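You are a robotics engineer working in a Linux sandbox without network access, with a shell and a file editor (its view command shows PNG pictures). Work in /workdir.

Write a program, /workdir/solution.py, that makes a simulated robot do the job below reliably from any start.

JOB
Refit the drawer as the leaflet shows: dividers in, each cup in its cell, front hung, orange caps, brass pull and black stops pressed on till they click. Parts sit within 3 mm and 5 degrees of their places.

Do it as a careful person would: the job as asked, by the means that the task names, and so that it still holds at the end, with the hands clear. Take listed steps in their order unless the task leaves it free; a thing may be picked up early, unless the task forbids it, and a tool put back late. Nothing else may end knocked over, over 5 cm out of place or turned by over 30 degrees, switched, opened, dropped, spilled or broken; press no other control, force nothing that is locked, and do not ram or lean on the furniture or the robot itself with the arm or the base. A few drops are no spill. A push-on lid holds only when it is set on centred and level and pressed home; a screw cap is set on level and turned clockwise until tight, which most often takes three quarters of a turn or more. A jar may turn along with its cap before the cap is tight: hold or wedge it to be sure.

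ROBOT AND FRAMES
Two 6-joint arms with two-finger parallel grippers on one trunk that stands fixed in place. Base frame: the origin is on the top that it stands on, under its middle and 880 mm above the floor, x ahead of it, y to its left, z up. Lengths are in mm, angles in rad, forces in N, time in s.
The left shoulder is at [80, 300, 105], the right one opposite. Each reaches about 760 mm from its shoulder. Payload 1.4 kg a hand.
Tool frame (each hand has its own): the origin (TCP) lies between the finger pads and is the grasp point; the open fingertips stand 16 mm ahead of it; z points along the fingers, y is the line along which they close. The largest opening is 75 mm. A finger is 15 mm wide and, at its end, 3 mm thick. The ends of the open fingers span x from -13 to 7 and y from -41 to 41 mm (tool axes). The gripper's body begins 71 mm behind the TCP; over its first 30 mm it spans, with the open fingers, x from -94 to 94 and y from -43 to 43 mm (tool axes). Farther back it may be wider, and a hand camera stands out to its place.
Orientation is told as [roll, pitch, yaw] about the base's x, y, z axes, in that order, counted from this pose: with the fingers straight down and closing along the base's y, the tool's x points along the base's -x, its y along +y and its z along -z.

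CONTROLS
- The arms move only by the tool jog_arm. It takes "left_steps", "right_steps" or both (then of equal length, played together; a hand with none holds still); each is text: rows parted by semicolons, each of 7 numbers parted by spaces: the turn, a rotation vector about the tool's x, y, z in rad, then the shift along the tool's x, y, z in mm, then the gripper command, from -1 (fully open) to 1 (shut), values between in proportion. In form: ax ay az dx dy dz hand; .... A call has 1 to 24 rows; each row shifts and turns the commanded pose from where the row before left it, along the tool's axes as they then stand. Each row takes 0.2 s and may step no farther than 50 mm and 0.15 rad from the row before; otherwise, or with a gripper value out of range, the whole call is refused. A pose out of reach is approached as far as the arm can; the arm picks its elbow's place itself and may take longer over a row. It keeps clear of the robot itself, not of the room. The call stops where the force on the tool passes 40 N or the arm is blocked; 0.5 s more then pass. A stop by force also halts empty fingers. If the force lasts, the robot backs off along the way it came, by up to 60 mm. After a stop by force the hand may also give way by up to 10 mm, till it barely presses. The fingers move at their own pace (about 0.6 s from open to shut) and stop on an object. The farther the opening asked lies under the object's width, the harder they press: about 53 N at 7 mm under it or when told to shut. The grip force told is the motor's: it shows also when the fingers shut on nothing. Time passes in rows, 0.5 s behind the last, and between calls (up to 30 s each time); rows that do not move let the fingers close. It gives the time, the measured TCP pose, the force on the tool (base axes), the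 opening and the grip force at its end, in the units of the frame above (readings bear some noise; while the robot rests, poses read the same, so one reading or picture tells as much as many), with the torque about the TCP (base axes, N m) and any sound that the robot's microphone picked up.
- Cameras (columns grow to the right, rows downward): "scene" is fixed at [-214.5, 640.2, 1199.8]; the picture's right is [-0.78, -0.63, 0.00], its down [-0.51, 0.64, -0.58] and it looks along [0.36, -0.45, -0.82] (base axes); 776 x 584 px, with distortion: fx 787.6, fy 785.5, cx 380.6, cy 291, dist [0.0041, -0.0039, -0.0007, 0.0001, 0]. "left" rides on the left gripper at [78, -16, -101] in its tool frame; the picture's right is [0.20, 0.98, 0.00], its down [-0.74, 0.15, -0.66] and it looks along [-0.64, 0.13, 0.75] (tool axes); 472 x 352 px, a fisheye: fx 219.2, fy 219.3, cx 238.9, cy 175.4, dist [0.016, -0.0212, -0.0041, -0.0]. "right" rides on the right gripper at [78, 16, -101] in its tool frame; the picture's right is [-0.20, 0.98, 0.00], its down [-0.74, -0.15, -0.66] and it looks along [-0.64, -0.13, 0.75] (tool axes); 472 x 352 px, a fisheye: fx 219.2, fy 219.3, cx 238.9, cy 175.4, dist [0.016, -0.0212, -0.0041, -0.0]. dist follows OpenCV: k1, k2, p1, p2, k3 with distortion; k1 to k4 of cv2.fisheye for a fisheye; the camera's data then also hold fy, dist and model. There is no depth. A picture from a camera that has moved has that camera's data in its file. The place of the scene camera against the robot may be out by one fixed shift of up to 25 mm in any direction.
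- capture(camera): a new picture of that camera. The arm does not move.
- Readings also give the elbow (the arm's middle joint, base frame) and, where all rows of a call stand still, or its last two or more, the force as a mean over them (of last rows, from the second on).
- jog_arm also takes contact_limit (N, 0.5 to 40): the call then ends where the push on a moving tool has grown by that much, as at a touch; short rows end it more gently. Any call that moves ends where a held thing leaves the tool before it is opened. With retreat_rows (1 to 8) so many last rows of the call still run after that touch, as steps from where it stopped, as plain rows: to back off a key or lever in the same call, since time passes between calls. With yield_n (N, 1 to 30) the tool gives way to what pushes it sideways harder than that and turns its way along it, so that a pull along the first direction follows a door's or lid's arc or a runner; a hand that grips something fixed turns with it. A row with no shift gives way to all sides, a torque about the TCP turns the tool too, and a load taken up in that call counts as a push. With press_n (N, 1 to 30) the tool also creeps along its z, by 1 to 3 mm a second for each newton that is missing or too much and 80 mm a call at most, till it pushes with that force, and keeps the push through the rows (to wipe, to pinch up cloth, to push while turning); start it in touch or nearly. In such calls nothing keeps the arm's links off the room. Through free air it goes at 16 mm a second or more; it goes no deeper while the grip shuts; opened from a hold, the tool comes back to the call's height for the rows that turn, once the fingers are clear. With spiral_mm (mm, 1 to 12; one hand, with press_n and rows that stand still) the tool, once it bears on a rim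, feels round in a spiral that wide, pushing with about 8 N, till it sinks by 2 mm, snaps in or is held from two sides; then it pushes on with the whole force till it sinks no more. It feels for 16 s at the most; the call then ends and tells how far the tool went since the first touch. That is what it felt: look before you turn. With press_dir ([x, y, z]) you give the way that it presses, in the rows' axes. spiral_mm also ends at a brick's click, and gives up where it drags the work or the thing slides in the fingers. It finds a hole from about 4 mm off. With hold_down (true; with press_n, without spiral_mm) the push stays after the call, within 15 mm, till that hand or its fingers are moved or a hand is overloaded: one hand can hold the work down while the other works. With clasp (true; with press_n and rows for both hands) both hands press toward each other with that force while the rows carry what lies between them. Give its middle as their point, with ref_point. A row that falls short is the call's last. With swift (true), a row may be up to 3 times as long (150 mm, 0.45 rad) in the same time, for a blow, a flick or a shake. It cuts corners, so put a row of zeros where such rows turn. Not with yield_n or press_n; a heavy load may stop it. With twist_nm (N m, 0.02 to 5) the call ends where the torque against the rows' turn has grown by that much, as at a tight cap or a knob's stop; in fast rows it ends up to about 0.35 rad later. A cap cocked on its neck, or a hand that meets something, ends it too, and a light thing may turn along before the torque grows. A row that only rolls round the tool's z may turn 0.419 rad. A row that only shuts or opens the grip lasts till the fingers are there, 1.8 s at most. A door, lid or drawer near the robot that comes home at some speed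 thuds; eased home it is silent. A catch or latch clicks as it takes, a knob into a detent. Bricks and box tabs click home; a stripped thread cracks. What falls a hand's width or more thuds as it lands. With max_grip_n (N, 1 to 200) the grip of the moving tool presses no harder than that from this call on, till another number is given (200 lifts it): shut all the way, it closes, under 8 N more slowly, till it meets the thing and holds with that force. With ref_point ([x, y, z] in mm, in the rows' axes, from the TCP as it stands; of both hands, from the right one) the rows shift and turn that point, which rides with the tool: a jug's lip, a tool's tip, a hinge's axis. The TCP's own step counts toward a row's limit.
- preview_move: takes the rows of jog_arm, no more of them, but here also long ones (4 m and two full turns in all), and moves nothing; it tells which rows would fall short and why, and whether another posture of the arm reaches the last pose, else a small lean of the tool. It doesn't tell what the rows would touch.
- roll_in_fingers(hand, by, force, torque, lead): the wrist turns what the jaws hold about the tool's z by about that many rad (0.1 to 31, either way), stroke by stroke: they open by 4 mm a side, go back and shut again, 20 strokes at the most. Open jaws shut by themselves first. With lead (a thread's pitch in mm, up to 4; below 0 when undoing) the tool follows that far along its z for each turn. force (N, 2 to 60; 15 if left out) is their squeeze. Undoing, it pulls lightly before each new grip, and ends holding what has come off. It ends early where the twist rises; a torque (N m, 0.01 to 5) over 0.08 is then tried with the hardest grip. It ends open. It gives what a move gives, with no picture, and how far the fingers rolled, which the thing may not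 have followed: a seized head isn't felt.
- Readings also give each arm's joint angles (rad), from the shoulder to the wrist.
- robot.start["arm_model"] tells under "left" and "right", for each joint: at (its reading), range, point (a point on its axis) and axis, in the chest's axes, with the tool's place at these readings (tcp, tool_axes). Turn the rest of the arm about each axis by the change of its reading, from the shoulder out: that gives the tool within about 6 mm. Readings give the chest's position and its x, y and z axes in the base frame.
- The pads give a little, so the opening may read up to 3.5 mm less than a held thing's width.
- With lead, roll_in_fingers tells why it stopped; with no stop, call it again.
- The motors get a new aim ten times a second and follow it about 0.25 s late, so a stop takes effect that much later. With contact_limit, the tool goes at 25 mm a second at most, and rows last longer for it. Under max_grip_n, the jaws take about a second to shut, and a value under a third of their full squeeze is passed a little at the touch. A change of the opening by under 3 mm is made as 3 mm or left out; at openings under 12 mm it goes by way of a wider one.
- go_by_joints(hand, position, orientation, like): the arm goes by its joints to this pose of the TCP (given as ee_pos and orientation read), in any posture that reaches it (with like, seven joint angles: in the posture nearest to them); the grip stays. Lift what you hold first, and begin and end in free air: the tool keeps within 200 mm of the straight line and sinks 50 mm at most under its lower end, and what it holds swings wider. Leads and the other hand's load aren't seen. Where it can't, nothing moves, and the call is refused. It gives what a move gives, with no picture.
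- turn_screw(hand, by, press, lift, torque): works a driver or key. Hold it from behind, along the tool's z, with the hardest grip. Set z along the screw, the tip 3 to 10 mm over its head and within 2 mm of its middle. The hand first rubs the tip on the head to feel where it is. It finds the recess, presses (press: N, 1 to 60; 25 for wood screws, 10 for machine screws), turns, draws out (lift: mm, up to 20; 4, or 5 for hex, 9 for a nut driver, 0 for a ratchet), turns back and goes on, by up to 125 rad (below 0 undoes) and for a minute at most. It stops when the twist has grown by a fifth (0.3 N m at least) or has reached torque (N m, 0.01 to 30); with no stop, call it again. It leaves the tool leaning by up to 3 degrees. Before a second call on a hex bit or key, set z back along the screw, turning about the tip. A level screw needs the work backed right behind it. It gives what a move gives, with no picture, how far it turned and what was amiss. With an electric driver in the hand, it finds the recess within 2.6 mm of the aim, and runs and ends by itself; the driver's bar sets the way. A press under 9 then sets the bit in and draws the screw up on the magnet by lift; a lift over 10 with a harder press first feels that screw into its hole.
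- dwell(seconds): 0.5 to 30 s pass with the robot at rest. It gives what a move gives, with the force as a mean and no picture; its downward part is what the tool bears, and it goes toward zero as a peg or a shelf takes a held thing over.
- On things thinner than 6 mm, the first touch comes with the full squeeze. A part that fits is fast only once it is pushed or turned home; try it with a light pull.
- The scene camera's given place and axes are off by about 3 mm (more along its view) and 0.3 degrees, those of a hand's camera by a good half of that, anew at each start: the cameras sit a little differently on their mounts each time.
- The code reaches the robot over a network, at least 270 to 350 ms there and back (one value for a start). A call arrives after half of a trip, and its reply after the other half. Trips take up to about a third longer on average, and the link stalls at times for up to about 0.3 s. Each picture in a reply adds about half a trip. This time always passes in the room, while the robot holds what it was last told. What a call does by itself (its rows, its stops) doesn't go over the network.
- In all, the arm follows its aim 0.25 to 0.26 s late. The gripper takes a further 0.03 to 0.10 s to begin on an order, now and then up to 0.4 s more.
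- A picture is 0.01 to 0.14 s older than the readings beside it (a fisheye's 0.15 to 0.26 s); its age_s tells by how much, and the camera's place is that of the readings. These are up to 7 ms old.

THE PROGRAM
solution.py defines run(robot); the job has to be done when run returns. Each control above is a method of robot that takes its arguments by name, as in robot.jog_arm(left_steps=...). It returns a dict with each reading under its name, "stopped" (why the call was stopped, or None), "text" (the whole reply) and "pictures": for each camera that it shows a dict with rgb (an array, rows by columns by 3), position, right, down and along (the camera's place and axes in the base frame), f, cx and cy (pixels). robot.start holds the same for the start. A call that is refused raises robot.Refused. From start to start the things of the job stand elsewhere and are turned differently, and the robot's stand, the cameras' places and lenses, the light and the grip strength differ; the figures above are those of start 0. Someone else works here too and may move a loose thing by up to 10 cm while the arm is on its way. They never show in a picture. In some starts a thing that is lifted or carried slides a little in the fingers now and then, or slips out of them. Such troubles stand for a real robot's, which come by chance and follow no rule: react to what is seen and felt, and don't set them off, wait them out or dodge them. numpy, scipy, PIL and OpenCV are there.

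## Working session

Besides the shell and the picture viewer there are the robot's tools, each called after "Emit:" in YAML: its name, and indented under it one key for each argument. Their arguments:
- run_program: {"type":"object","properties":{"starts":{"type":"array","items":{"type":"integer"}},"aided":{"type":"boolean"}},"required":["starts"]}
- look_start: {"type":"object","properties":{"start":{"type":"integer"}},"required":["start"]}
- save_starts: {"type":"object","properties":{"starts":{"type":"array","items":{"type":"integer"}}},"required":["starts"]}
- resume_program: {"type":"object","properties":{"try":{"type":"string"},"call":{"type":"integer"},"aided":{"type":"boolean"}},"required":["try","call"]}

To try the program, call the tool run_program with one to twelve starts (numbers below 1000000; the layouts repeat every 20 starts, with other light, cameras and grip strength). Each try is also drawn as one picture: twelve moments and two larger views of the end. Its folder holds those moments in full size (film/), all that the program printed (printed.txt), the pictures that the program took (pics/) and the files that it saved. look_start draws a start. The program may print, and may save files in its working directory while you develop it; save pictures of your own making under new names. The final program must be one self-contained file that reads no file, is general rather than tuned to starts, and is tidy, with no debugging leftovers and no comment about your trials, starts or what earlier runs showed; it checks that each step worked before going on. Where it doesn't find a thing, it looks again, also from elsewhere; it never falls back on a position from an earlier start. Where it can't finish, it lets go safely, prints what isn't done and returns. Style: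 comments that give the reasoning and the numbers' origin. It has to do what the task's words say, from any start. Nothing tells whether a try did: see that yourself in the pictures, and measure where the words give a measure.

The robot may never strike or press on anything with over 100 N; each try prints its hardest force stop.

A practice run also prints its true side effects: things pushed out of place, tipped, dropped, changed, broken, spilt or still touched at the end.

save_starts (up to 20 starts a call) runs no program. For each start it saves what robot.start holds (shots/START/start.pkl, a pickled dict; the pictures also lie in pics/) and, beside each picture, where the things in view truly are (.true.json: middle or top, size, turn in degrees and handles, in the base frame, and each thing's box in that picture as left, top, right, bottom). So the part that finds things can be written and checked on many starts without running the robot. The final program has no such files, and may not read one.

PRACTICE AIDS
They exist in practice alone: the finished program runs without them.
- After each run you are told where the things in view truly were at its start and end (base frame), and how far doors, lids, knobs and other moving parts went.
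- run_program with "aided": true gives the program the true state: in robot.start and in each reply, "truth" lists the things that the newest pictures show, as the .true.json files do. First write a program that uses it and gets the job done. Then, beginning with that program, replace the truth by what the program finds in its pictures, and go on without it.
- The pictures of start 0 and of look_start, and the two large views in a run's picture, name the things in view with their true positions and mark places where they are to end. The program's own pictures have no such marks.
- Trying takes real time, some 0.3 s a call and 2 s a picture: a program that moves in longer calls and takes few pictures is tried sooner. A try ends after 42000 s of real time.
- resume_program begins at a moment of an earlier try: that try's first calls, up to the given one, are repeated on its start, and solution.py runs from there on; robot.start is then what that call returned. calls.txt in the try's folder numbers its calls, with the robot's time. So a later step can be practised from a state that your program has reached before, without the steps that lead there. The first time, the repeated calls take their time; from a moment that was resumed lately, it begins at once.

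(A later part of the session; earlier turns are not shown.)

```bash
cd /workdir; cat src/e_bench.py
```

```text
# ---------------------------------------------------------------- looking and planning

LIMIT_MARGIN = 0.07     # rad kept from the joints' limits, for the commands that run ahead
TRANSIT_ROOM = 14       # mm kept from everything on fast moves
FAST, SLOW = 160, 16    # mm/s: through free air, and close to the work
GOOD_VIEW, FAIR_VIEW = 0.33, 0.26   # shares of the edges found; a wrong pose gets up to about 0.2
PART_SURE, PART_SEEN = 0.42, 0.24   # the same for a part


def resting_doubt(part, shift):
    """A part that stands on something can hardly tilt or change its height. A long one's place
    along its length is vague, since only its short ends tell it. A round one's turn is left as it is."""
    shifts = shift * np.maximum(part.size[:2] / 100, 1)
    turn = shift / part.size.max() if len(part.turns) <= 2 else 0.001
    return spread_of((*shifts, 0.4), (0.004, 0.004, turn), part.pose[:3, :3])


class Bench:
    """What is known of the kit and both arms, and how to look and move among it."""

    def __init__(self, robot, parts):
        self.arms = self.left, self.right = Arm(robot, "left"), Arm(robot, "right")
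        self.drawer, self.board, self.leaflet = make_drawer(), make_board(), make_leaflet()
        self.fixed = [self.drawer, self.board, self.leaflet]
        self.parts = parts

    def other(self, arm):
        return self.right if arm is self.left else self.left

    def obstacles(self, arm, but=()):
        """The solids around an arm, not counting its own hand."""
        things = self.fixed + [part for part in self.parts if part.found] + self.other(arm).bodies()
        return solids_of([thing for thing in things if thing not in but])

    def screens(self, arm, part):
        """What may hide a part's edges from an arm's camera, the part itself included."""
        return np.concatenate([self.obstacles(arm, but=[part]), part.solids()])

    def no_go(self, arm):
        """The obstacles, and the 100 mm round each part that someone may have shifted."""
        solids = [self.obstacles(arm, but=[arm.load])]
        for part in self.parts:
            if part.found and part.movable and not part.placed and part is not arm.load:
                zone, (x, y, z) = Thing("zone"), part.pose[:3, 3]
                zone.block((x - 130, x + 130), (y - 130, y + 130), (0, z + part.size[2]), spacing=300)
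                solids.append(zone.solids())
        return np.concatenate(solids)

    # -- pictures

    def look(self, arm):
        """Take a picture, and correct the arm's model by where the known things are in it."""
        rgb = arm.snap()
        spread = arm.camera_spread()
        view = View(arm.lens, arm.camera(), arm.mask, rgb)
        fit, pose, information = self.locate(arm, view, spread)
        if fit < GOOD_VIEW:
            # Try from other poses that the doubt allows; this is how the kit is first found.
            start, tries = view.pose, 60 if spread[0, 0] > 10 ** 2 else 6
            for step in RNG.multivariate_normal(np.zeros(6), spread, tries):
                view.pose = motion(step, start[:3, 3]) @ start
                fit, pose, information = max((fit, pose, information),
                                             self.locate(arm, view, spread), key=lambda f: f[0])
                if fit >= GOOD_VIEW:
                    break
        view.located = fit >= FAIR_VIEW
        if view.located:
            arm.learn(pose, information)
        view.pose, view.arm = pose if view.located else arm.camera(), arm
        return view

    def locate(self, arm, view, spread):
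        """The camera's pose that fits the picture best, searched near the view's present one."""
        landmarks = self.fixed + [part for part in self.parts if part.known]
        solids, pose = self.obstacles(arm), view.pose
        # One search reaches about 8 mm and 0.04 rad; after a long step, search again.
        scale = np.minimum(1, np.array([8, 8, 8, 0.04, 0.04, 0.04]) / np.sqrt(np.diag(spread)))
        spread = spread * np.outer(scale, scale)
        for _ in range(1 if scale.min() == 1 else 2):
            sights = [(view, view.visible_edges(landmarks, solids))]
            step, information, matched, total = register(sights, view.pose[:3, 3], spread)
            view.pose = inv(motion(step, view.pose[:3, 3])) @ view.pose
        view.pose, pose = pose, view.pose
        return matched.sum() / (total.sum() + 10), pose, information     # a few edges fit anywhere

    def measure(self, part, views, spread):
        """Fit a part's pose to the views; spread is the doubt about it. Gives how well it fits."""
        sights = [(view, view.visible_edges([part], self.screens(view.arm, part))) for view in views]
        edges = np.concatenate([np.zeros((0, 2, 3))] + [edges for _, edges in sights])
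        step, _, matched, total = register(sights, part.pose[:3, 3], spread)
        self.put(part, motion(step, part.pose[:3, 3]) @ part.pose)
        # Long edges fit a wrong part, place or way round too; ends, notches and brackets don't.
        across = np.abs(unit(edges[:, 1] - edges[:, 0]) @ part.pose[:3, part.size.argmax()]) < 0.9
        part.evidence = matched[across].sum()
        return (matched.sum() / (total.sum() + 0.5) + part.evidence / (total[across].sum() + 1)) / 2

    def put(self, part, pose):
        part.pose = pose
        for arm in self.arms:
            if arm.load is part:
                arm.in_hand = inv(arm.hand.pose) @ pose

    def search(self, part, views, spread, tries=16):
        """Measure from several first guesses and keep the best, since one edge looks like the next."""
        start, fits = part.pose, []
        sizes, axes = np.linalg.eigh(spread[:3, :3])
        sideways = np.pad((1.5 * np.sqrt(sizes) * axes).T[1:], ((0, 0), (0, 3)))
        for step in [np.zeros(6), *sideways, *-sideways, *RNG.multivariate_normal(np.zeros(6), spread, tries)]:
            part.pose = motion(step, start[:3, 3]) @ start
            self.measure(part, views, spread / 4)
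            fit = self.measure(part, views, spread / 16)
            away = gap(start, part.pose)
            fits.append((fit - away @ inv(spread) @ away / 300, fit, part.pose))
        _, fit, pose = max(fits, key=lambda one: one[0])
        self.put(part, pose)
        return fit

    def hunches(self, part, views, ground, count):
        """Where such a part may stand at this height: by the outline of its top, its colour, then
        all its edges. Gives for each place its merit, the edges' fit, the pose and the views of it."""
        top = part.lines[(part.lines[..., 2] > part.lines[..., 2].max() - 1.5).all(1)]
        yaws = np.arange(0, np.pi, 3 * CELL / part.size.max()) if len(part.turns) <= 2 else [0]
        solids = solids_of(self.fixed + [one for one in self.parts if one.found])
        for x, y, yaw, score in matches(edge_map(views, ground + top[..., 2].mean()), top, yaws, count):
            ways = []
            for flip in (0, np.pi) if len(part.turns) == 1 else (0,):
                part.pose = pose = upright(x, y, ground, yaw + flip)
                patches = carry(pose, part.patches)
                near = [view for view in views if view.detail(patches).mean() > 0.15]
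                strangeness = norm((colour_at(patches, near, solids) - part.colour) / COLOUR_SCATTER)
                borne = room(carry(pose, part.marks * (0.5, 0.5, 0)), solids).max() < max(part.stands) + 1
                if strangeness < 3.5 and borne and room(patches, solids).min() > 0:
                    self.measure(part, near, resting_doubt(part, 4))
                    fit = self.measure(part, near, resting_doubt(part, 1))
                    ways.append((part.evidence, fit + score / 2 - strangeness / 50, fit, pose, near))
            # Which way round it stands is told by the count of its edges that are found, not by
            # their share: the wrong way round, those that don't fit may be hidden.
            if ways:
                yield max(ways, key=lambda way: way[0])[1:]

    def detect(self, twins, views, grounds):
        """Find parts of one kind that stand at one of these heights, the plainest first."""
        hunches = [hunch for ground in grounds for hunch in self.hunches(twins[0], views, ground, 20 + 8 * len(twins))]
        for part in twins:
            solids, finds = solids_of(self.fixed + [one for one in self.parts if one.found]), []
            hunches = [hunch for hunch in hunches if room(carry(hunch[2], part.patches), solids).min() > 4]
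            for merit, rough, part.pose, near in sorted(hunches, key=lambda hunch: -hunch[0])[:5]:
                fit = self.search(part, near, resting_doubt(part, 4), 6)
                if fit > PART_SEEN and room(carry(part.pose, part.patches), solids).min() > 3:
                    finds.append((merit - rough + fit, part.pose))
            if finds:
                part.pose = max(finds, key=lambda find: find[0])[1]
                part.found = part.known = True

    def postures(self, arm, tools, works=()):
        """Those of the tool poses that an arm can take in free air, and its angles there.

        The other hand is to have room at its tool poses in works.
        """
        angles, other = arm.solve(tools), self.other(arm)
        usable = np.flatnonzero(arm.margin(angles) > LIMIT_MARGIN)
        usable = usable[arm.elbow_room(angles[usable]) > 10]
        skins = carry(tools[usable], arm.hand.skin)
        clear = room(skins, self.no_go(arm)).min(1) > TRANSIT_ROOM + 6
        for work in [other.hand.pose, *works]:
            solids = solids_of([other.hand, other.forearm]) @ other.hand.pose @ inv(work)
            clear &= room(skins, solids).min(1) > 50
        return tools[usable[clear]], angles[usable[clear]]

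    def look_from(self, arm, choices, works=()):
        """Look from the first of these postures that there is a way to."""
        other = self.other(arm)
        for angles in choices[:12]:
            path = self.route(arm, angles)
            if path is not None and len(works):
                # The other hand is to have 15 mm to spare, for its commands run ahead of it.
                nearer = frame(15 * unit(arm.tool(angles)[:3, 3] - works[0, :3, 3]))
                work = other.solve(nearer @ works, other.angles)
                if not arm.can_follow(path, other, work[other.margin(work) > 0]):
                    continue
            if path is not None:
                self.travel(arm, path)
                return self.look(arm)
        raise Setback("the %s arm finds no place to look from" % arm.side)

    def view_of(self, arm, part, spread, views=(), works=()):
        """Look at a part from where that adds most to the views of it."""
        count, centre = 3000, carry(part.pose, part.size[None] * (0, 0, 0.5))[0]
        for farthest in (320, 320, 350, 400):
            tools = hand_pose((0, 0, 0), RNG.uniform(-np.pi, np.pi, count), RNG.uniform(-0.3, 0.7, count))
            # The part is to appear beside or below the fingers.
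            spots = unit(RNG.uniform((-1.1, -0.7, 1), (1.1, 0.4, 1), (count, 3)))
            spots *= RNG.uniform(130, farthest, (count, 1))
            tools[:, :3, 3] = centre - carry(tools @ arm.seat(), spots[:, None])[:, 0]
            # Each arm stays on its own side, so that they never cross.
            tools, angles = self.postures(arm, tools[(tools[:, 1, 3] - centre[1]) * arm.sign > -60], works)
            if len(tools) >= 15:
                break
            count *= 2
        solids = {one: self.screens(one, part) for one in self.arms}

        def told(view, owner):
            slopes, _, weight = view.slopes(view.visible_edges([part], solids[owner]), part.pose[:3, 3])
            return slopes.T @ (slopes * weight[:, None])

        known, costs = inv(spread) + sum(told(view, view.arm) for view in views), []
        for tool, way in zip(tools, norm(angles - arm.angles, axis=1)):
            doubt = np.diag(inv(known + told(View(arm.lens, tool @ arm.seat(), arm.mask), arm)))
            error = np.sqrt(doubt[:3].sum() + doubt[3:].sum() * (part.size.max() / 3) ** 2)
            costs.append(error * (1 + 0.15 * way))
        return self.look_from(arm, angles[np.argsort(costs)], works)

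    def scout(self, arm, spots, views):
        """Look down on the spots that the views have shown least, from above all parts."""
        count = 2500
        points = RNG.uniform((-190, -30, 145), (200, 420, 190), (count, 3)) * (1, arm.sign, 1)
        tools, angles = self.postures(arm, hand_pose(points, RNG.uniform(-np.pi, np.pi, count),
                                                     RNG.uniform(-0.3, 0.4, count)))
        solids, rim = solids_of(self.fixed), self.drawer.lines.mean(1)[::4]
        shown = np.reshape([view.detail(spots) * view.shows(spots, solids) for view in views], (-1, len(spots)))
        eyes, gains = np.reshape([view.pose[:3, 3] for view in views], (-1, 3)), []
        for tool, way in zip(tools, norm(angles - arm.angles, axis=1)):
            view = View(arm.lens, tool @ arm.seat(), arm.mask)
            # A second picture from nearly the same place tells little.
            seen = (0.4 + 4 * np.exp(-norm(eyes - view.pose[:3, 3], axis=1) / 50)) @ shown
            gain = np.sqrt(seen + view.detail(spots) * view.shows(spots, solids)) - np.sqrt(seen)
            # Without the drawer in it, a picture cannot be located.
            gains.append(gain.sum() * min(view.shows(rim, solids).sum() / 30, 1) ** 2 / (1 + 0.1 * way))
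        return self.look_from(arm, angles[np.argsort(gains)[::-1]])

    # -- routes

    def route(self, arm, goal):
        """A path of angles to goal that keeps hand and load clear, or None.

        It is the straight one, bent by two sine waves per joint, which a random search adapts.
        """
        skin = arm.hand.skin
        if arm.load:
            skin = np.vstack([skin, carry(arm.in_hand, arm.load.skin)])
        solids, start = self.no_go(arm), arm.angles
        span = norm(goal - start)
        # It is checked about every 15 mm of the fastest point's way, so that no corner is cut.
        sweep = carry(arm.tool(np.linspace(start, goal, 8)), skin)
        way = norm(np.diff(sweep, axis=0), axis=2).max(1).sum()
        shares = np.linspace(0, 1, int(way / 15) + 10)[:, None]
        waves = np.sin(np.pi * shares * (1, 2))
        direct = start + shares * (goal - start)
        low = np.minimum(arm.limits[0] + LIMIT_MARGIN, np.minimum(start, goal))
        high = np.maximum(arm.limits[1] - LIMIT_MARGIN, np.maximum(start, goal))

        def spare(paths):
            return np.stack([room(carry(arm.tool(paths), skin), solids).min(-1) - TRANSIT_ROOM,
                             arm.elbow_room(paths) / 2], -1)

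        # Where an end is tight, the path may be as tight near that end.
        ends = np.minimum(spare(direct[[0, -1]]) - 1, 0)
        fade = np.clip(1 - shares * span / 0.5, 0, 1)
        allowed = np.minimum(ends[0] * fade, ends[1] * fade[::-1])
        bends, scatter = np.zeros((1, 2, 6)), np.array([0.25, 0.2, 0.2, 0.25, 0.2, 0.45])
        for _ in range(9):
            paths = np.clip(direct + waves @ bends, low, high)
            short = np.maximum(allowed - spare(paths), 0)
            order = np.argsort(short.mean((1, 2)) + 0.2 * norm(bends, axis=(1, 2)))
            if short[order[0]].max() < 1:
                break
            best = bends[order[:4]]
            noise = RNG.normal(size=(32, 2, 6)) * scatter * [[1], [0.5]]
            bends, scatter = np.concatenate([best, best[RNG.integers(len(best), size=32)] + noise]), scatter * 0.8
        path, short = paths[order[0], 1:], short[order[0]]
        return path if short[:, 0].max() < TRANSIT_ROOM / 3 and arm.can_follow(path) else None

    def travel(self, arm, path):
        if path is None:
            raise Setback("the %s arm finds no clear way" % arm.side)
        if not arm.synced:
            arm.sync()
        arm.follow(path, FAST, settle=1)

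    def go(self, arm, angles):
        if norm(angles - arm.angles) > 0.03:
            self.travel(arm, self.route(arm, angles))

    def make_way(self):
        """Bring the empty hands home. One may be able to leave only after the other."""
        for arm in self.arms * 2:
            if not arm.load and norm(arm.home - arm.angles) > 0.1:
                path = self.route(arm, arm.home)
                if path is not None:
                    self.travel(arm, path)
```

```bash
cd /workdir; cat src/f_skills.py
```

```text
# ---------------------------------------------------------------- handling

TIPS = 16               # mm that the fingertips stand ahead of the tool's origin
HARDEST_PUSH = 36       # N as read; at 40 the robot stops by itself
ATTEMPTS = 12           # at each step of the job
RELAY_COST = 4          # what a second grip counts, against the strains of a single one


def held_doubt(arm, slide=2.0, turn=0.03):
    """A held part can slide and turn only in the plane of the pads; it turns about their middle."""
    hand, lever = arm.hand.pose, np.eye(6)
    lever[:3, 3:] = np.cross(np.eye(3), arm.load.pose[:3, 3] - carry(hand, np.array([[0, 0, 6.0]]))).T
    return lever @ spread_of((slide, 0.8, slide), (0.008, turn, 0.006), hand[:3, :3]) @ lever.T


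def sideways_doubt(arm):
    """One camera cannot tell how far off a small part is, so that stays as it was when taken."""
    ray = unit(arm.load.pose[:3, 3] - arm.camera()[:3, 3])
    spread = spread_of([1.5] * 3, [0.003] * 3)
    spread[:3, :3] -= (1.5 ** 2 - 0.1 ** 2) * np.outer(ray, ray)
    return spread


def offset(part, pose):
    """How far the part's marks are from where pose would put them."""
    return carry(part.pose, part.marks) - carry(pose, part.marks)


class Fitter(Bench):

    # -- choosing an arm and a grip

    def strains(self, arm, part, hands, low, high, pressing=False):
        """For each pair of poses of a part and each hand on it (pose, opening): a cost of working
        between the two, which grows near a joint's limit and near things, or is endless."""
        poses, openings = (np.array(column) for column in zip(*hands))
        tools = (np.stack([low, high])[:, :, None] @ poses).reshape(2, -1, 4, 4)
        angles, openings = arm.solve(tools), np.tile(openings, len(low))
        margin, other = arm.margin(angles).min(0), self.other(arm)
        solids = self.obstacles(arm, but=[part, part.holders, other.hand, other.forearm])
        costs = np.full(len(openings), np.inf)
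        for opening in set(openings):
            usable = np.flatnonzero((openings == opening) & (margin > LIMIT_MARGIN))
            clear = room(carry(tools[0, usable], arm.shape(opening).skin), solids).min(-1)
            tight = np.maximum(10 - arm.elbow_room(angles[:, usable]).min(0), 0)
            # Far out, the arm is soft and its errors grow, and it is too weak to press things home.
            far = np.maximum(norm(tools[0, usable, :2, 3] - arm.pedestal.pose[:2, 3], axis=1) - 400, 0)
            # Beyond the drawer's other side it is in the other arm's way.
            across = np.maximum(-tools[0, usable, 1, 3] * arm.sign - 130, 0)
            cost = (0.02 / (margin[usable] - 0.05) + tight / 20 + far / (6 if pressing else 120)
                    + across / 10 + 1.5 / np.maximum(clear, 0.3))
            costs[usable] = np.where(clear > 0.3, cost, np.inf)
        return costs.reshape(len(low), -1)

    def snags(self, arm, part, tool):
        """A further cost of taking a part at a tool pose: the camera must see it from there, and
        close to the arm's own base the robot has the last word."""
        eye = (raised(tool, 20) @ arm.seat())[:3, 3]
        if hidden(carry(part.pose, part.patches) - (0, 0, 7), eye, self.obstacles(arm, but=[part])).mean() > 0.5:
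            return 10
        if arm.elbow_room(arm.solve(tool)) > 10:
            return 0
        # The commands run ahead of the hand, so the pose should be allowed some mm nearer too.
        inward = unit(arm.pedestal.pose[:3, 3] - tool[:3, 3])
        for spare, cost in ((14, 0), (9, 0.7), (5, 1.5), (1, 5)):
            if arm.can_follow(arm.solve(frame(spare * inward) @ np.array([raised(tool, 35), tool]))):
                return cost
        return np.inf

    def resting_places(self, part, count):
        """Random free poses for a part: on its side of the board, or on the table ahead of the drawer."""
        around = self.fixed + [one for one in self.parts if one.found and not one.placed and one is not part]
        solids, rests = solids_of(around + [self.front] * self.front.placed), []
        foot = np.array([(i, j, 0) for i in SIDES for j in SIDES]) * (6 + part.size / 11) - (0, 0, 1)
        for _ in range(int(part.size.max() / 12)):      # a long part fits in few places
            places = np.vstack([RNG.uniform((-147, 170, BOARD), (200, 430, BOARD), (2000, 3)),
                                RNG.uniform((-230, -120, 0), (-180, 120, 0), (150, 3))])
            places[:, 1] *= np.sign(part.pose[1, 3])
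            poses = frame(places, RNG.uniform(-np.pi, np.pi, (len(places), 1)) * (0, 0, 1))
            # It needs ground well round its middle, and 13 mm to everything else.
            poses = poses[room(carry(poses, foot), self.board.solids()).max(1) < 0]
            for points in (part.marks, part.skin[::3]):
                poses = poses[room(carry(poses, points) + (0, 0, 13), solids).min(1) > 12.9]
            rests += list(poses)
        return RNG.permutation(np.reshape(rests, (-1, 4, 4)))[:count]

    def choose_move(self, part, goal, direct):
        """The arm, grip and pose for a part's next move, and whether that pose is its goal.

        Where no single grip serves, or direct is false, the part is put down to be taken anew.
        """
        goals = goal @ frame(turn=np.outer(part.turns, (0, 0, 1)))

        def taking(arm, poses):
            hands = [(grip.taking, grip.wide) for grip in part.grips]
            costs = self.strains(arm, part, hands, poses, raised(poses, part.lift))
            return costs + [grip.cost for grip in part.grips]

        def fitting(arm, grips):
            hands = [(grip.pose, grip.narrow) for grip in grips]
            return self.strains(arm, part, hands, goals, goals @ part.entry[0], bool(part.pokes))

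        def first_allowed(moves, limit):
            for cost, arm, grip, pose, final in sorted(moves, key=lambda move: move[0])[:15]:
                stations = [raised(part.pose, part.lift) @ grip.taking] * (not arm.load)
                stations += [(pose @ part.entry[0] if final else raised(pose, part.lift)) @ grip.pose,
                             raised(pose, -8) @ grip.pose]
                if cost < limit and arm.can_follow(arm.solve(np.array(stations))):
                    return arm, grip, pose, final

        takes = [(arm, [Grip(inv(arm.in_hand), arm.grip.width)], 0) for arm in self.arms if arm.load is part]
        for arm in self.arms * (not takes):
            costs = taking(arm, part.pose[None])[0]
            costs += [cost < np.inf and self.snags(arm, part, part.pose @ grip.taking)
                      for cost, grip in zip(costs, part.grips)]
            takes.append((arm, part.grips, costs))
        directs = [(cost, arm, grips[grip], goals[turn], True) for arm, grips, take in takes
                   for (turn, grip), cost in np.ndenumerate(take + fitting(arm, grips))]
        move = first_allowed(directs * direct, RELAY_COST)
        if move:
            return move
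        rests = self.resting_places(part, 12000 // len(part.grips))
        onward = np.min([(taking(arm, rests) + fitting(arm, part.grips).min(0)).min(1) for arm in self.arms], 0)
        # A long part is hard to swing round.
        onward += RELAY_COST + norm(gap(rests, goal)[:, 3:], axis=1) * part.size.max() / 2000
        relays = []
        for arm, grips, take in takes:
            hands = [(grip.pose, grip.wide) for grip in grips]
            costs = take + self.strains(arm, part, hands, rests, raised(rests, part.lift)) + onward[:, None]
            relays += [(cost, arm, grips[grip], rests[rest], False) for (rest, grip), cost in np.ndenumerate(costs)]
        for moves in (relays + directs * direct, relays, directs):
            move = first_allowed(moves, np.inf)
            if move:
                return move
        part.found = any(arm.load is part for arm in self.arms)     # perhaps it was mistaken
        raise Setback("no grip on the %s can be reached" % part.name)

    # -- taking and letting go

    def pick(self, arm, part, grip):
        """Grip the part and lift it clear of its neighbours."""
        grip.cost += 1      # should this fail, another grip gets its turn
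        above = part.size[2] - grip.pose[2, 3] + TIPS + 6   # from here the tips clear its top by 6 mm
        arm.set_opening(grip.wide, max_grip_n=200)
        self.go(arm, arm.solve(raised(part.pose @ grip.taking, above + 14)))
        part.known = False
        for _ in range(3):
            expected = part.pose
            arm.approach([raised(expected @ grip.taking, above)])
            part.found = self.search(part, [self.look(arm)], resting_doubt(part, 4)) > PART_SEEN
            if not part.found:
                raise Setback("the %s is not where it was" % part.name)
            if np.abs(offset(part, expected)).max() < 6:
                break
        tool, arm.grip, arm.work = part.pose @ grip.taking, grip, part
        arm.approach([raised(tool, above), tool], speed=24)
        arm.relax()
        if arm.hand.pose[2, 3] > tool[2, 3] + 6:
            raise Setback("the fingers do not come down over the %s" % part.name)
        arm.set_opening(0, max_grip_n=part.squeeze)
        if not arm.holds(part):
            part.found = False
            raise Setback("the fingers missed the %s" % part.name)
        # The pads have centred and squared it; only an offset in their plane is left.
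        away = gap(np.eye(4), inv(tool) @ arm.tool()) * (1, 0, 1, 0, 1, 0)
        arm.load, arm.in_hand = part, inv(grip.pose @ frame(away[:3], away[3:]))
        grip.cost -= 1
        arm.lift(part.lift)

    def release(self, arm):
        """Let go without pressing, and lift the fingertips clear of the part."""
        part, arm.load = arm.load, None
        arm.relax()
        arm.set_opening(arm.grip.narrow, max_grip_n=200)
        arm.lift(part.lift)

    def set_down(self, arm, pose):
        """Stand the held part on a free place."""
        part = arm.load
        self.go(arm, arm.solve(raised(pose, part.lift) @ inv(arm.in_hand)))
        arm.slide(raised(pose, 20) @ inv(arm.in_hand), 60)
        self.track(arm, [self.look(arm)])
        arm.approach([raised(pose, h) @ inv(arm.in_hand) for h in (8, -5)], free=False)
        self.release(arm)
        part.pose = upright(*part.pose[:2, 3], pose[2, 3], np.arctan2(part.pose[1, 0], part.pose[0, 0]))
        part.found = self.search(part, [self.look(arm)], resting_doubt(part, 4), 4) > PART_SEEN

    def put_away(self, arm):
        """Get rid of the held part: on a free place if one can be reached, else on what is below."""
        part, hand = arm.load, [(inv(arm.in_hand), arm.grip.narrow)]
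        rests = self.resting_places(part, 500)
        costs = self.strains(arm, part, hand, rests, raised(rests, part.lift))[:, 0]
        if np.isfinite(costs).any():
            return self.set_down(arm, rests[costs.argmin()])
        under = self.obstacles(arm, but=[part])
        drop = next(h for h in range(0, 500, 2) if room(carry(raised(part.pose, -h), part.skin), under).min() < 1)
        arm.slide(raised(arm.tool(), -drop - 2), SLOW, free=False)
        self.release(arm)
        part.found = False

    # -- fitting

    def track(self, arm, views):
        """Measure how the held part lies in the hand; search farther if it may have slid."""
        part = arm.load
        if not arm.holds(part):
            raise Setback("the %s has left the fingers" % part.name)
        if part.small:
            # Its few edges would fit in many places, so it is not searched for, and it is
            # kept in the pads' middle.
            self.measure(part, views, sideways_doubt(arm))
            arm.learn_seat()
            middle = frame((0, -(arm.in_hand @ arm.grip.pose)[1, 3], 0))
            return self.put(part, arm.hand.pose @ middle @ arm.in_hand)
        fit = self.measure(part, views, held_doubt(arm))
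        for slide, turn, tries in ((4, 0.06, 4), (8, 0.25, 26)):
            before = part.pose
            if fit < PART_SURE:
                better = self.search(part, views, held_doubt(arm, slide, turn), tries)
                if better > fit + 0.03:
                    fit = better
                else:
                    self.put(part, before)
        if fit > PART_SURE and len(views) > 1:
            arm.learn_seat()

    def watch(self, arm):
        self.track(arm, [self.look(one) for one in ([arm] if arm.load.small else self.arms)])

    def align(self, arm, pose):
        """Hold the part at pose, and learn from there how it lies in the hand."""
        for _ in range(4):
            arm.approach([pose @ inv(arm.in_hand)])
            self.watch(arm)
            if np.abs(offset(arm.load, pose) * (1, 1, 0.5)).max() < 1.6:
                return

    def stir(self, arm, pose):
        """Press lightly and move the held part round pose, first toward its lower side.

        Its friction keeps it some 4 mm behind the command.
        """
        part = arm.load
        shares = np.linspace(0, 1, 25)
        turns = np.arctan2(-part.pose[2, 1], -part.pose[2, 0]) + np.r_[0, shares * 4 * np.pi, 0]
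        spiral = np.r_[0.8, 0.5 + shares / 2, 0] * [np.cos(turns), np.sin(turns), 0 * turns]
        poses = pose @ frame(spiral.T * (*part.sway, 0))
        arm.follow(arm.reach(poses @ inv(arm.in_hand)), SLOW, push=2.0, free=False)

    def lower(self, arm, goal):
        """Take the held part in along its entry and on down. Gives False where it is held up."""
        part, entered = arm.load, goal @ arm.load.entry[-1]

        def height():
            return offset(part, goal)[:, 2].max()

        arm.approach(goal @ part.entry[1:] @ inv(arm.in_hand), free=False)
        if height() > part.gate - 4:
            arm.slide(entered @ inv(arm.in_hand), SLOW, push=3.0, free=False)
        # A part that catches at one end turns in the fingers, which only a picture tells.
        self.watch(arm)
        if part.pokes:
            # A push fit is not stirred, for its stud would lever it round in the fingers.
            arm.slide(raised(goal, 2) @ inv(arm.in_hand), SLOW, push=8.0, free=False)
            return np.abs(offset(part, goal)).max() < 4 or part.snapped
        if height() > part.gate - 3:
            self.stir(arm, entered)
            self.watch(arm)
            if height() > part.gate - 3:
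                return False
        while height() > 2.5:
            before = height()
            arm.slide(raised(goal, max(before - 14, 0)) @ inv(arm.in_hand), SLOW, push=part.drag, free=False)
            if height() > max(before - 3, 6):
                self.stir(arm, raised(goal, height() - 3))
            if height() > before - 3:
                break
        return height() < 6     # nothing is left to catch on so low

    def press(self, part):
        """Push a part that sits on its stud home with the shut fingertips, harder until it snaps.

        In the grip it would slide from about 23 N on.
        """
        hands, pose = [(poke.pose, 0) for poke in part.pokes], part.pose
        pokes = [(cost + poke.cost, arm, poke) for arm in self.arms for poke, cost
                 in zip(part.pokes, self.strains(arm, part, hands, pose[None], raised(pose, 30)[None], True)[0])]
        _, arm, poke = min(pokes, key=lambda one: one[0])
        poke.cost += 0.5        # should this fail, another gets its turn
        tool, arm.work = pose @ poke.pose, part
        arm.set_opening(0)
        self.go(arm, arm.solve(raised(tool, 30)))
        for _ in range(2):
            arm.approach([raised(tool, 10)])
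            self.look(arm)
        arm.approach([raised(tool, 10), tool], free=False)
        angles = arm.reach([tool])
        for force in range(6, 62, 4):
            # The links bend by about 1 mm for each 4 N; deeper than that, the tips have slid off.
            slid = arm.tool()[2, 3] < tool[2, 3] - 7 - force / 4
            if part.snapped or slid or arm.force[2] > HARDEST_PUSH:
                break
            arm.follow(angles, 5, push=force, free=False)
        arm.relax()
        arm.lift(30)

    def insert(self, arm, goal):
        """Bring the held part to its goal, while the other hand's camera watches."""
        part, helper = arm.load, self.other(arm)
        self.go(arm, arm.solve(goal @ part.entry[0] @ inv(arm.in_hand)))
        view = self.look(arm)
        self.track(arm, [view])
        if not part.small:
            helper.set_opening(0)
            works = np.array([goal @ part.entry[1], goal, raised(goal, part.lift)]) @ inv(arm.in_hand)
            self.view_of(helper, part, held_doubt(arm), [view], works)
        # Where the middle fails, four points round it are tried, farther out at each go.
        angles = RNG.uniform(0, np.pi) + np.array([0, 0.5, 1, 1.5]) * np.pi
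        ring = np.stack([np.cos(angles), np.sin(angles), 0 * angles], 1) * (1.3 + 0.7 * part.goes)
        for aim in [goal, goal, *frame(ring) @ goal]:
            self.align(arm, aim @ part.entry[1])
            if self.lower(arm, aim):
                return self.release(arm)
            arm.relax()
            arm.lift(max(part.entry[1, 2, 3] - offset(part, goal)[:, 2].mean(), 0) + 3)
        raise Setback("the %s does not go in" % part.name)

    def seated(self, part, goal):
        """Tell by the cameras whether a part that was let go sits in its place."""
        goals = goal @ frame(turn=np.outer(part.turns, (0, 0, 1)))
        goal, doubt = goals[norm(gap(goals, part.pose)[:, 3:], axis=1).argmin()], spread_of([2] * 3, [0.02] * 3)
        arms = sorted(self.arms, key=lambda arm: arm.work is not part)
        views = [self.look(arm) for arm in arms[:2 - part.small]]
        for arm in (None, *arms):
            if arm:
                views.append(self.view_of(arm, part, doubt, views))
            part.found = self.search(part, views, doubt, 2) > PART_SEEN
            errors = offset(part, goal)
            # Grooves, cells and studs let it come down so far only in its place.
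            down = errors[:, 2].mean() < (4.5 if part.pokes else 2.5)
            if part.snapped or (part.found and down and np.abs(errors).max() < 4.5):
                part.pose, part.found = goal, True
                return True
        return False

    def recover(self):
        """After a setback: tell what the hands still hold, and bring them up into free air."""
        for arm in self.arms:
            if arm.load and arm.load.snapped:
                self.release(arm)
            if arm.load and not arm.holds(arm.load):
                arm.load.found, arm.load = False, None
            if not arm.load and arm.asked_opening == 0 and arm.opening > 1:
                arm.set_opening(min(arm.opening + 9, 75), max_grip_n=200)
            if arm.hand.pose[2, 3] < 130 or not arm.synced:
                arm.lift(max(135 - arm.hand.pose[2, 3], 25))

    def advance(self, part, goal):
        """Bring a part one station nearer to its goal."""
        if part.placed:
            return
        held = any(arm.load for arm in self.arms)
        if not held and part.found and norm(part.pose[:3, 3] - goal[:3, 3]) < 10:
            if self.seated(part, goal):
                if part.pokes and not part.snapped:
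                    self.make_way()
                    self.press(part)
                part.known = part.placed = part.snapped or not part.pokes
                return
        self.make_way()
        if not part.found:
            self.find(part)
        # A grip that has failed twice is given up.
        part.goes = part.goes + 1 if held else 0
        if part.goes > 2:
            return self.put_away(self.left if self.left.load else self.right)
        arm, grip, pose, final = self.choose_move(part, goal, part.goes < 2)
        if not held:
            self.pick(arm, part, grip)
        (self.insert if final else self.set_down)(arm, pose)

    def install(self, part, goal):
        """Bring a part to its goal. With a second grip and a press that takes three stations."""
        for _ in range(6):
            self.advance(part, goal)
            if part.placed:
                return self.secure()
        raise Setback("the %s is not in its place" % part.name)

    def secure(self):
        """After a pop one of the push fits is loose, and it is the one that snaps when pressed again."""
        if not any(arm.popped for arm in self.arms):
            return
        self.left.popped = self.right.popped = False
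        for part in self.parts:
            if part.placed and part.pokes:
                part.snapped, goal = False, part.pose
                if self.seated(part, goal):
                    self.make_way()
                    self.press(part)
                else:
                    part.placed = part.known = False
                    self.persist(self.install, part, goal)
                if part.snapped:
                    return

    def persist(self, step, *arguments):
        """Do a step. After a setback, get clear and take it up again."""
        for attempt in range(ATTEMPTS):
            try:
                if attempt:
                    self.recover()
                return step(*arguments)
            except Setback as setback:
                self.note(setback)
        raise Setback("one step failed %d times" % ATTEMPTS)

    def note(self, setback):
        print("Setback: %s." % setback)
```

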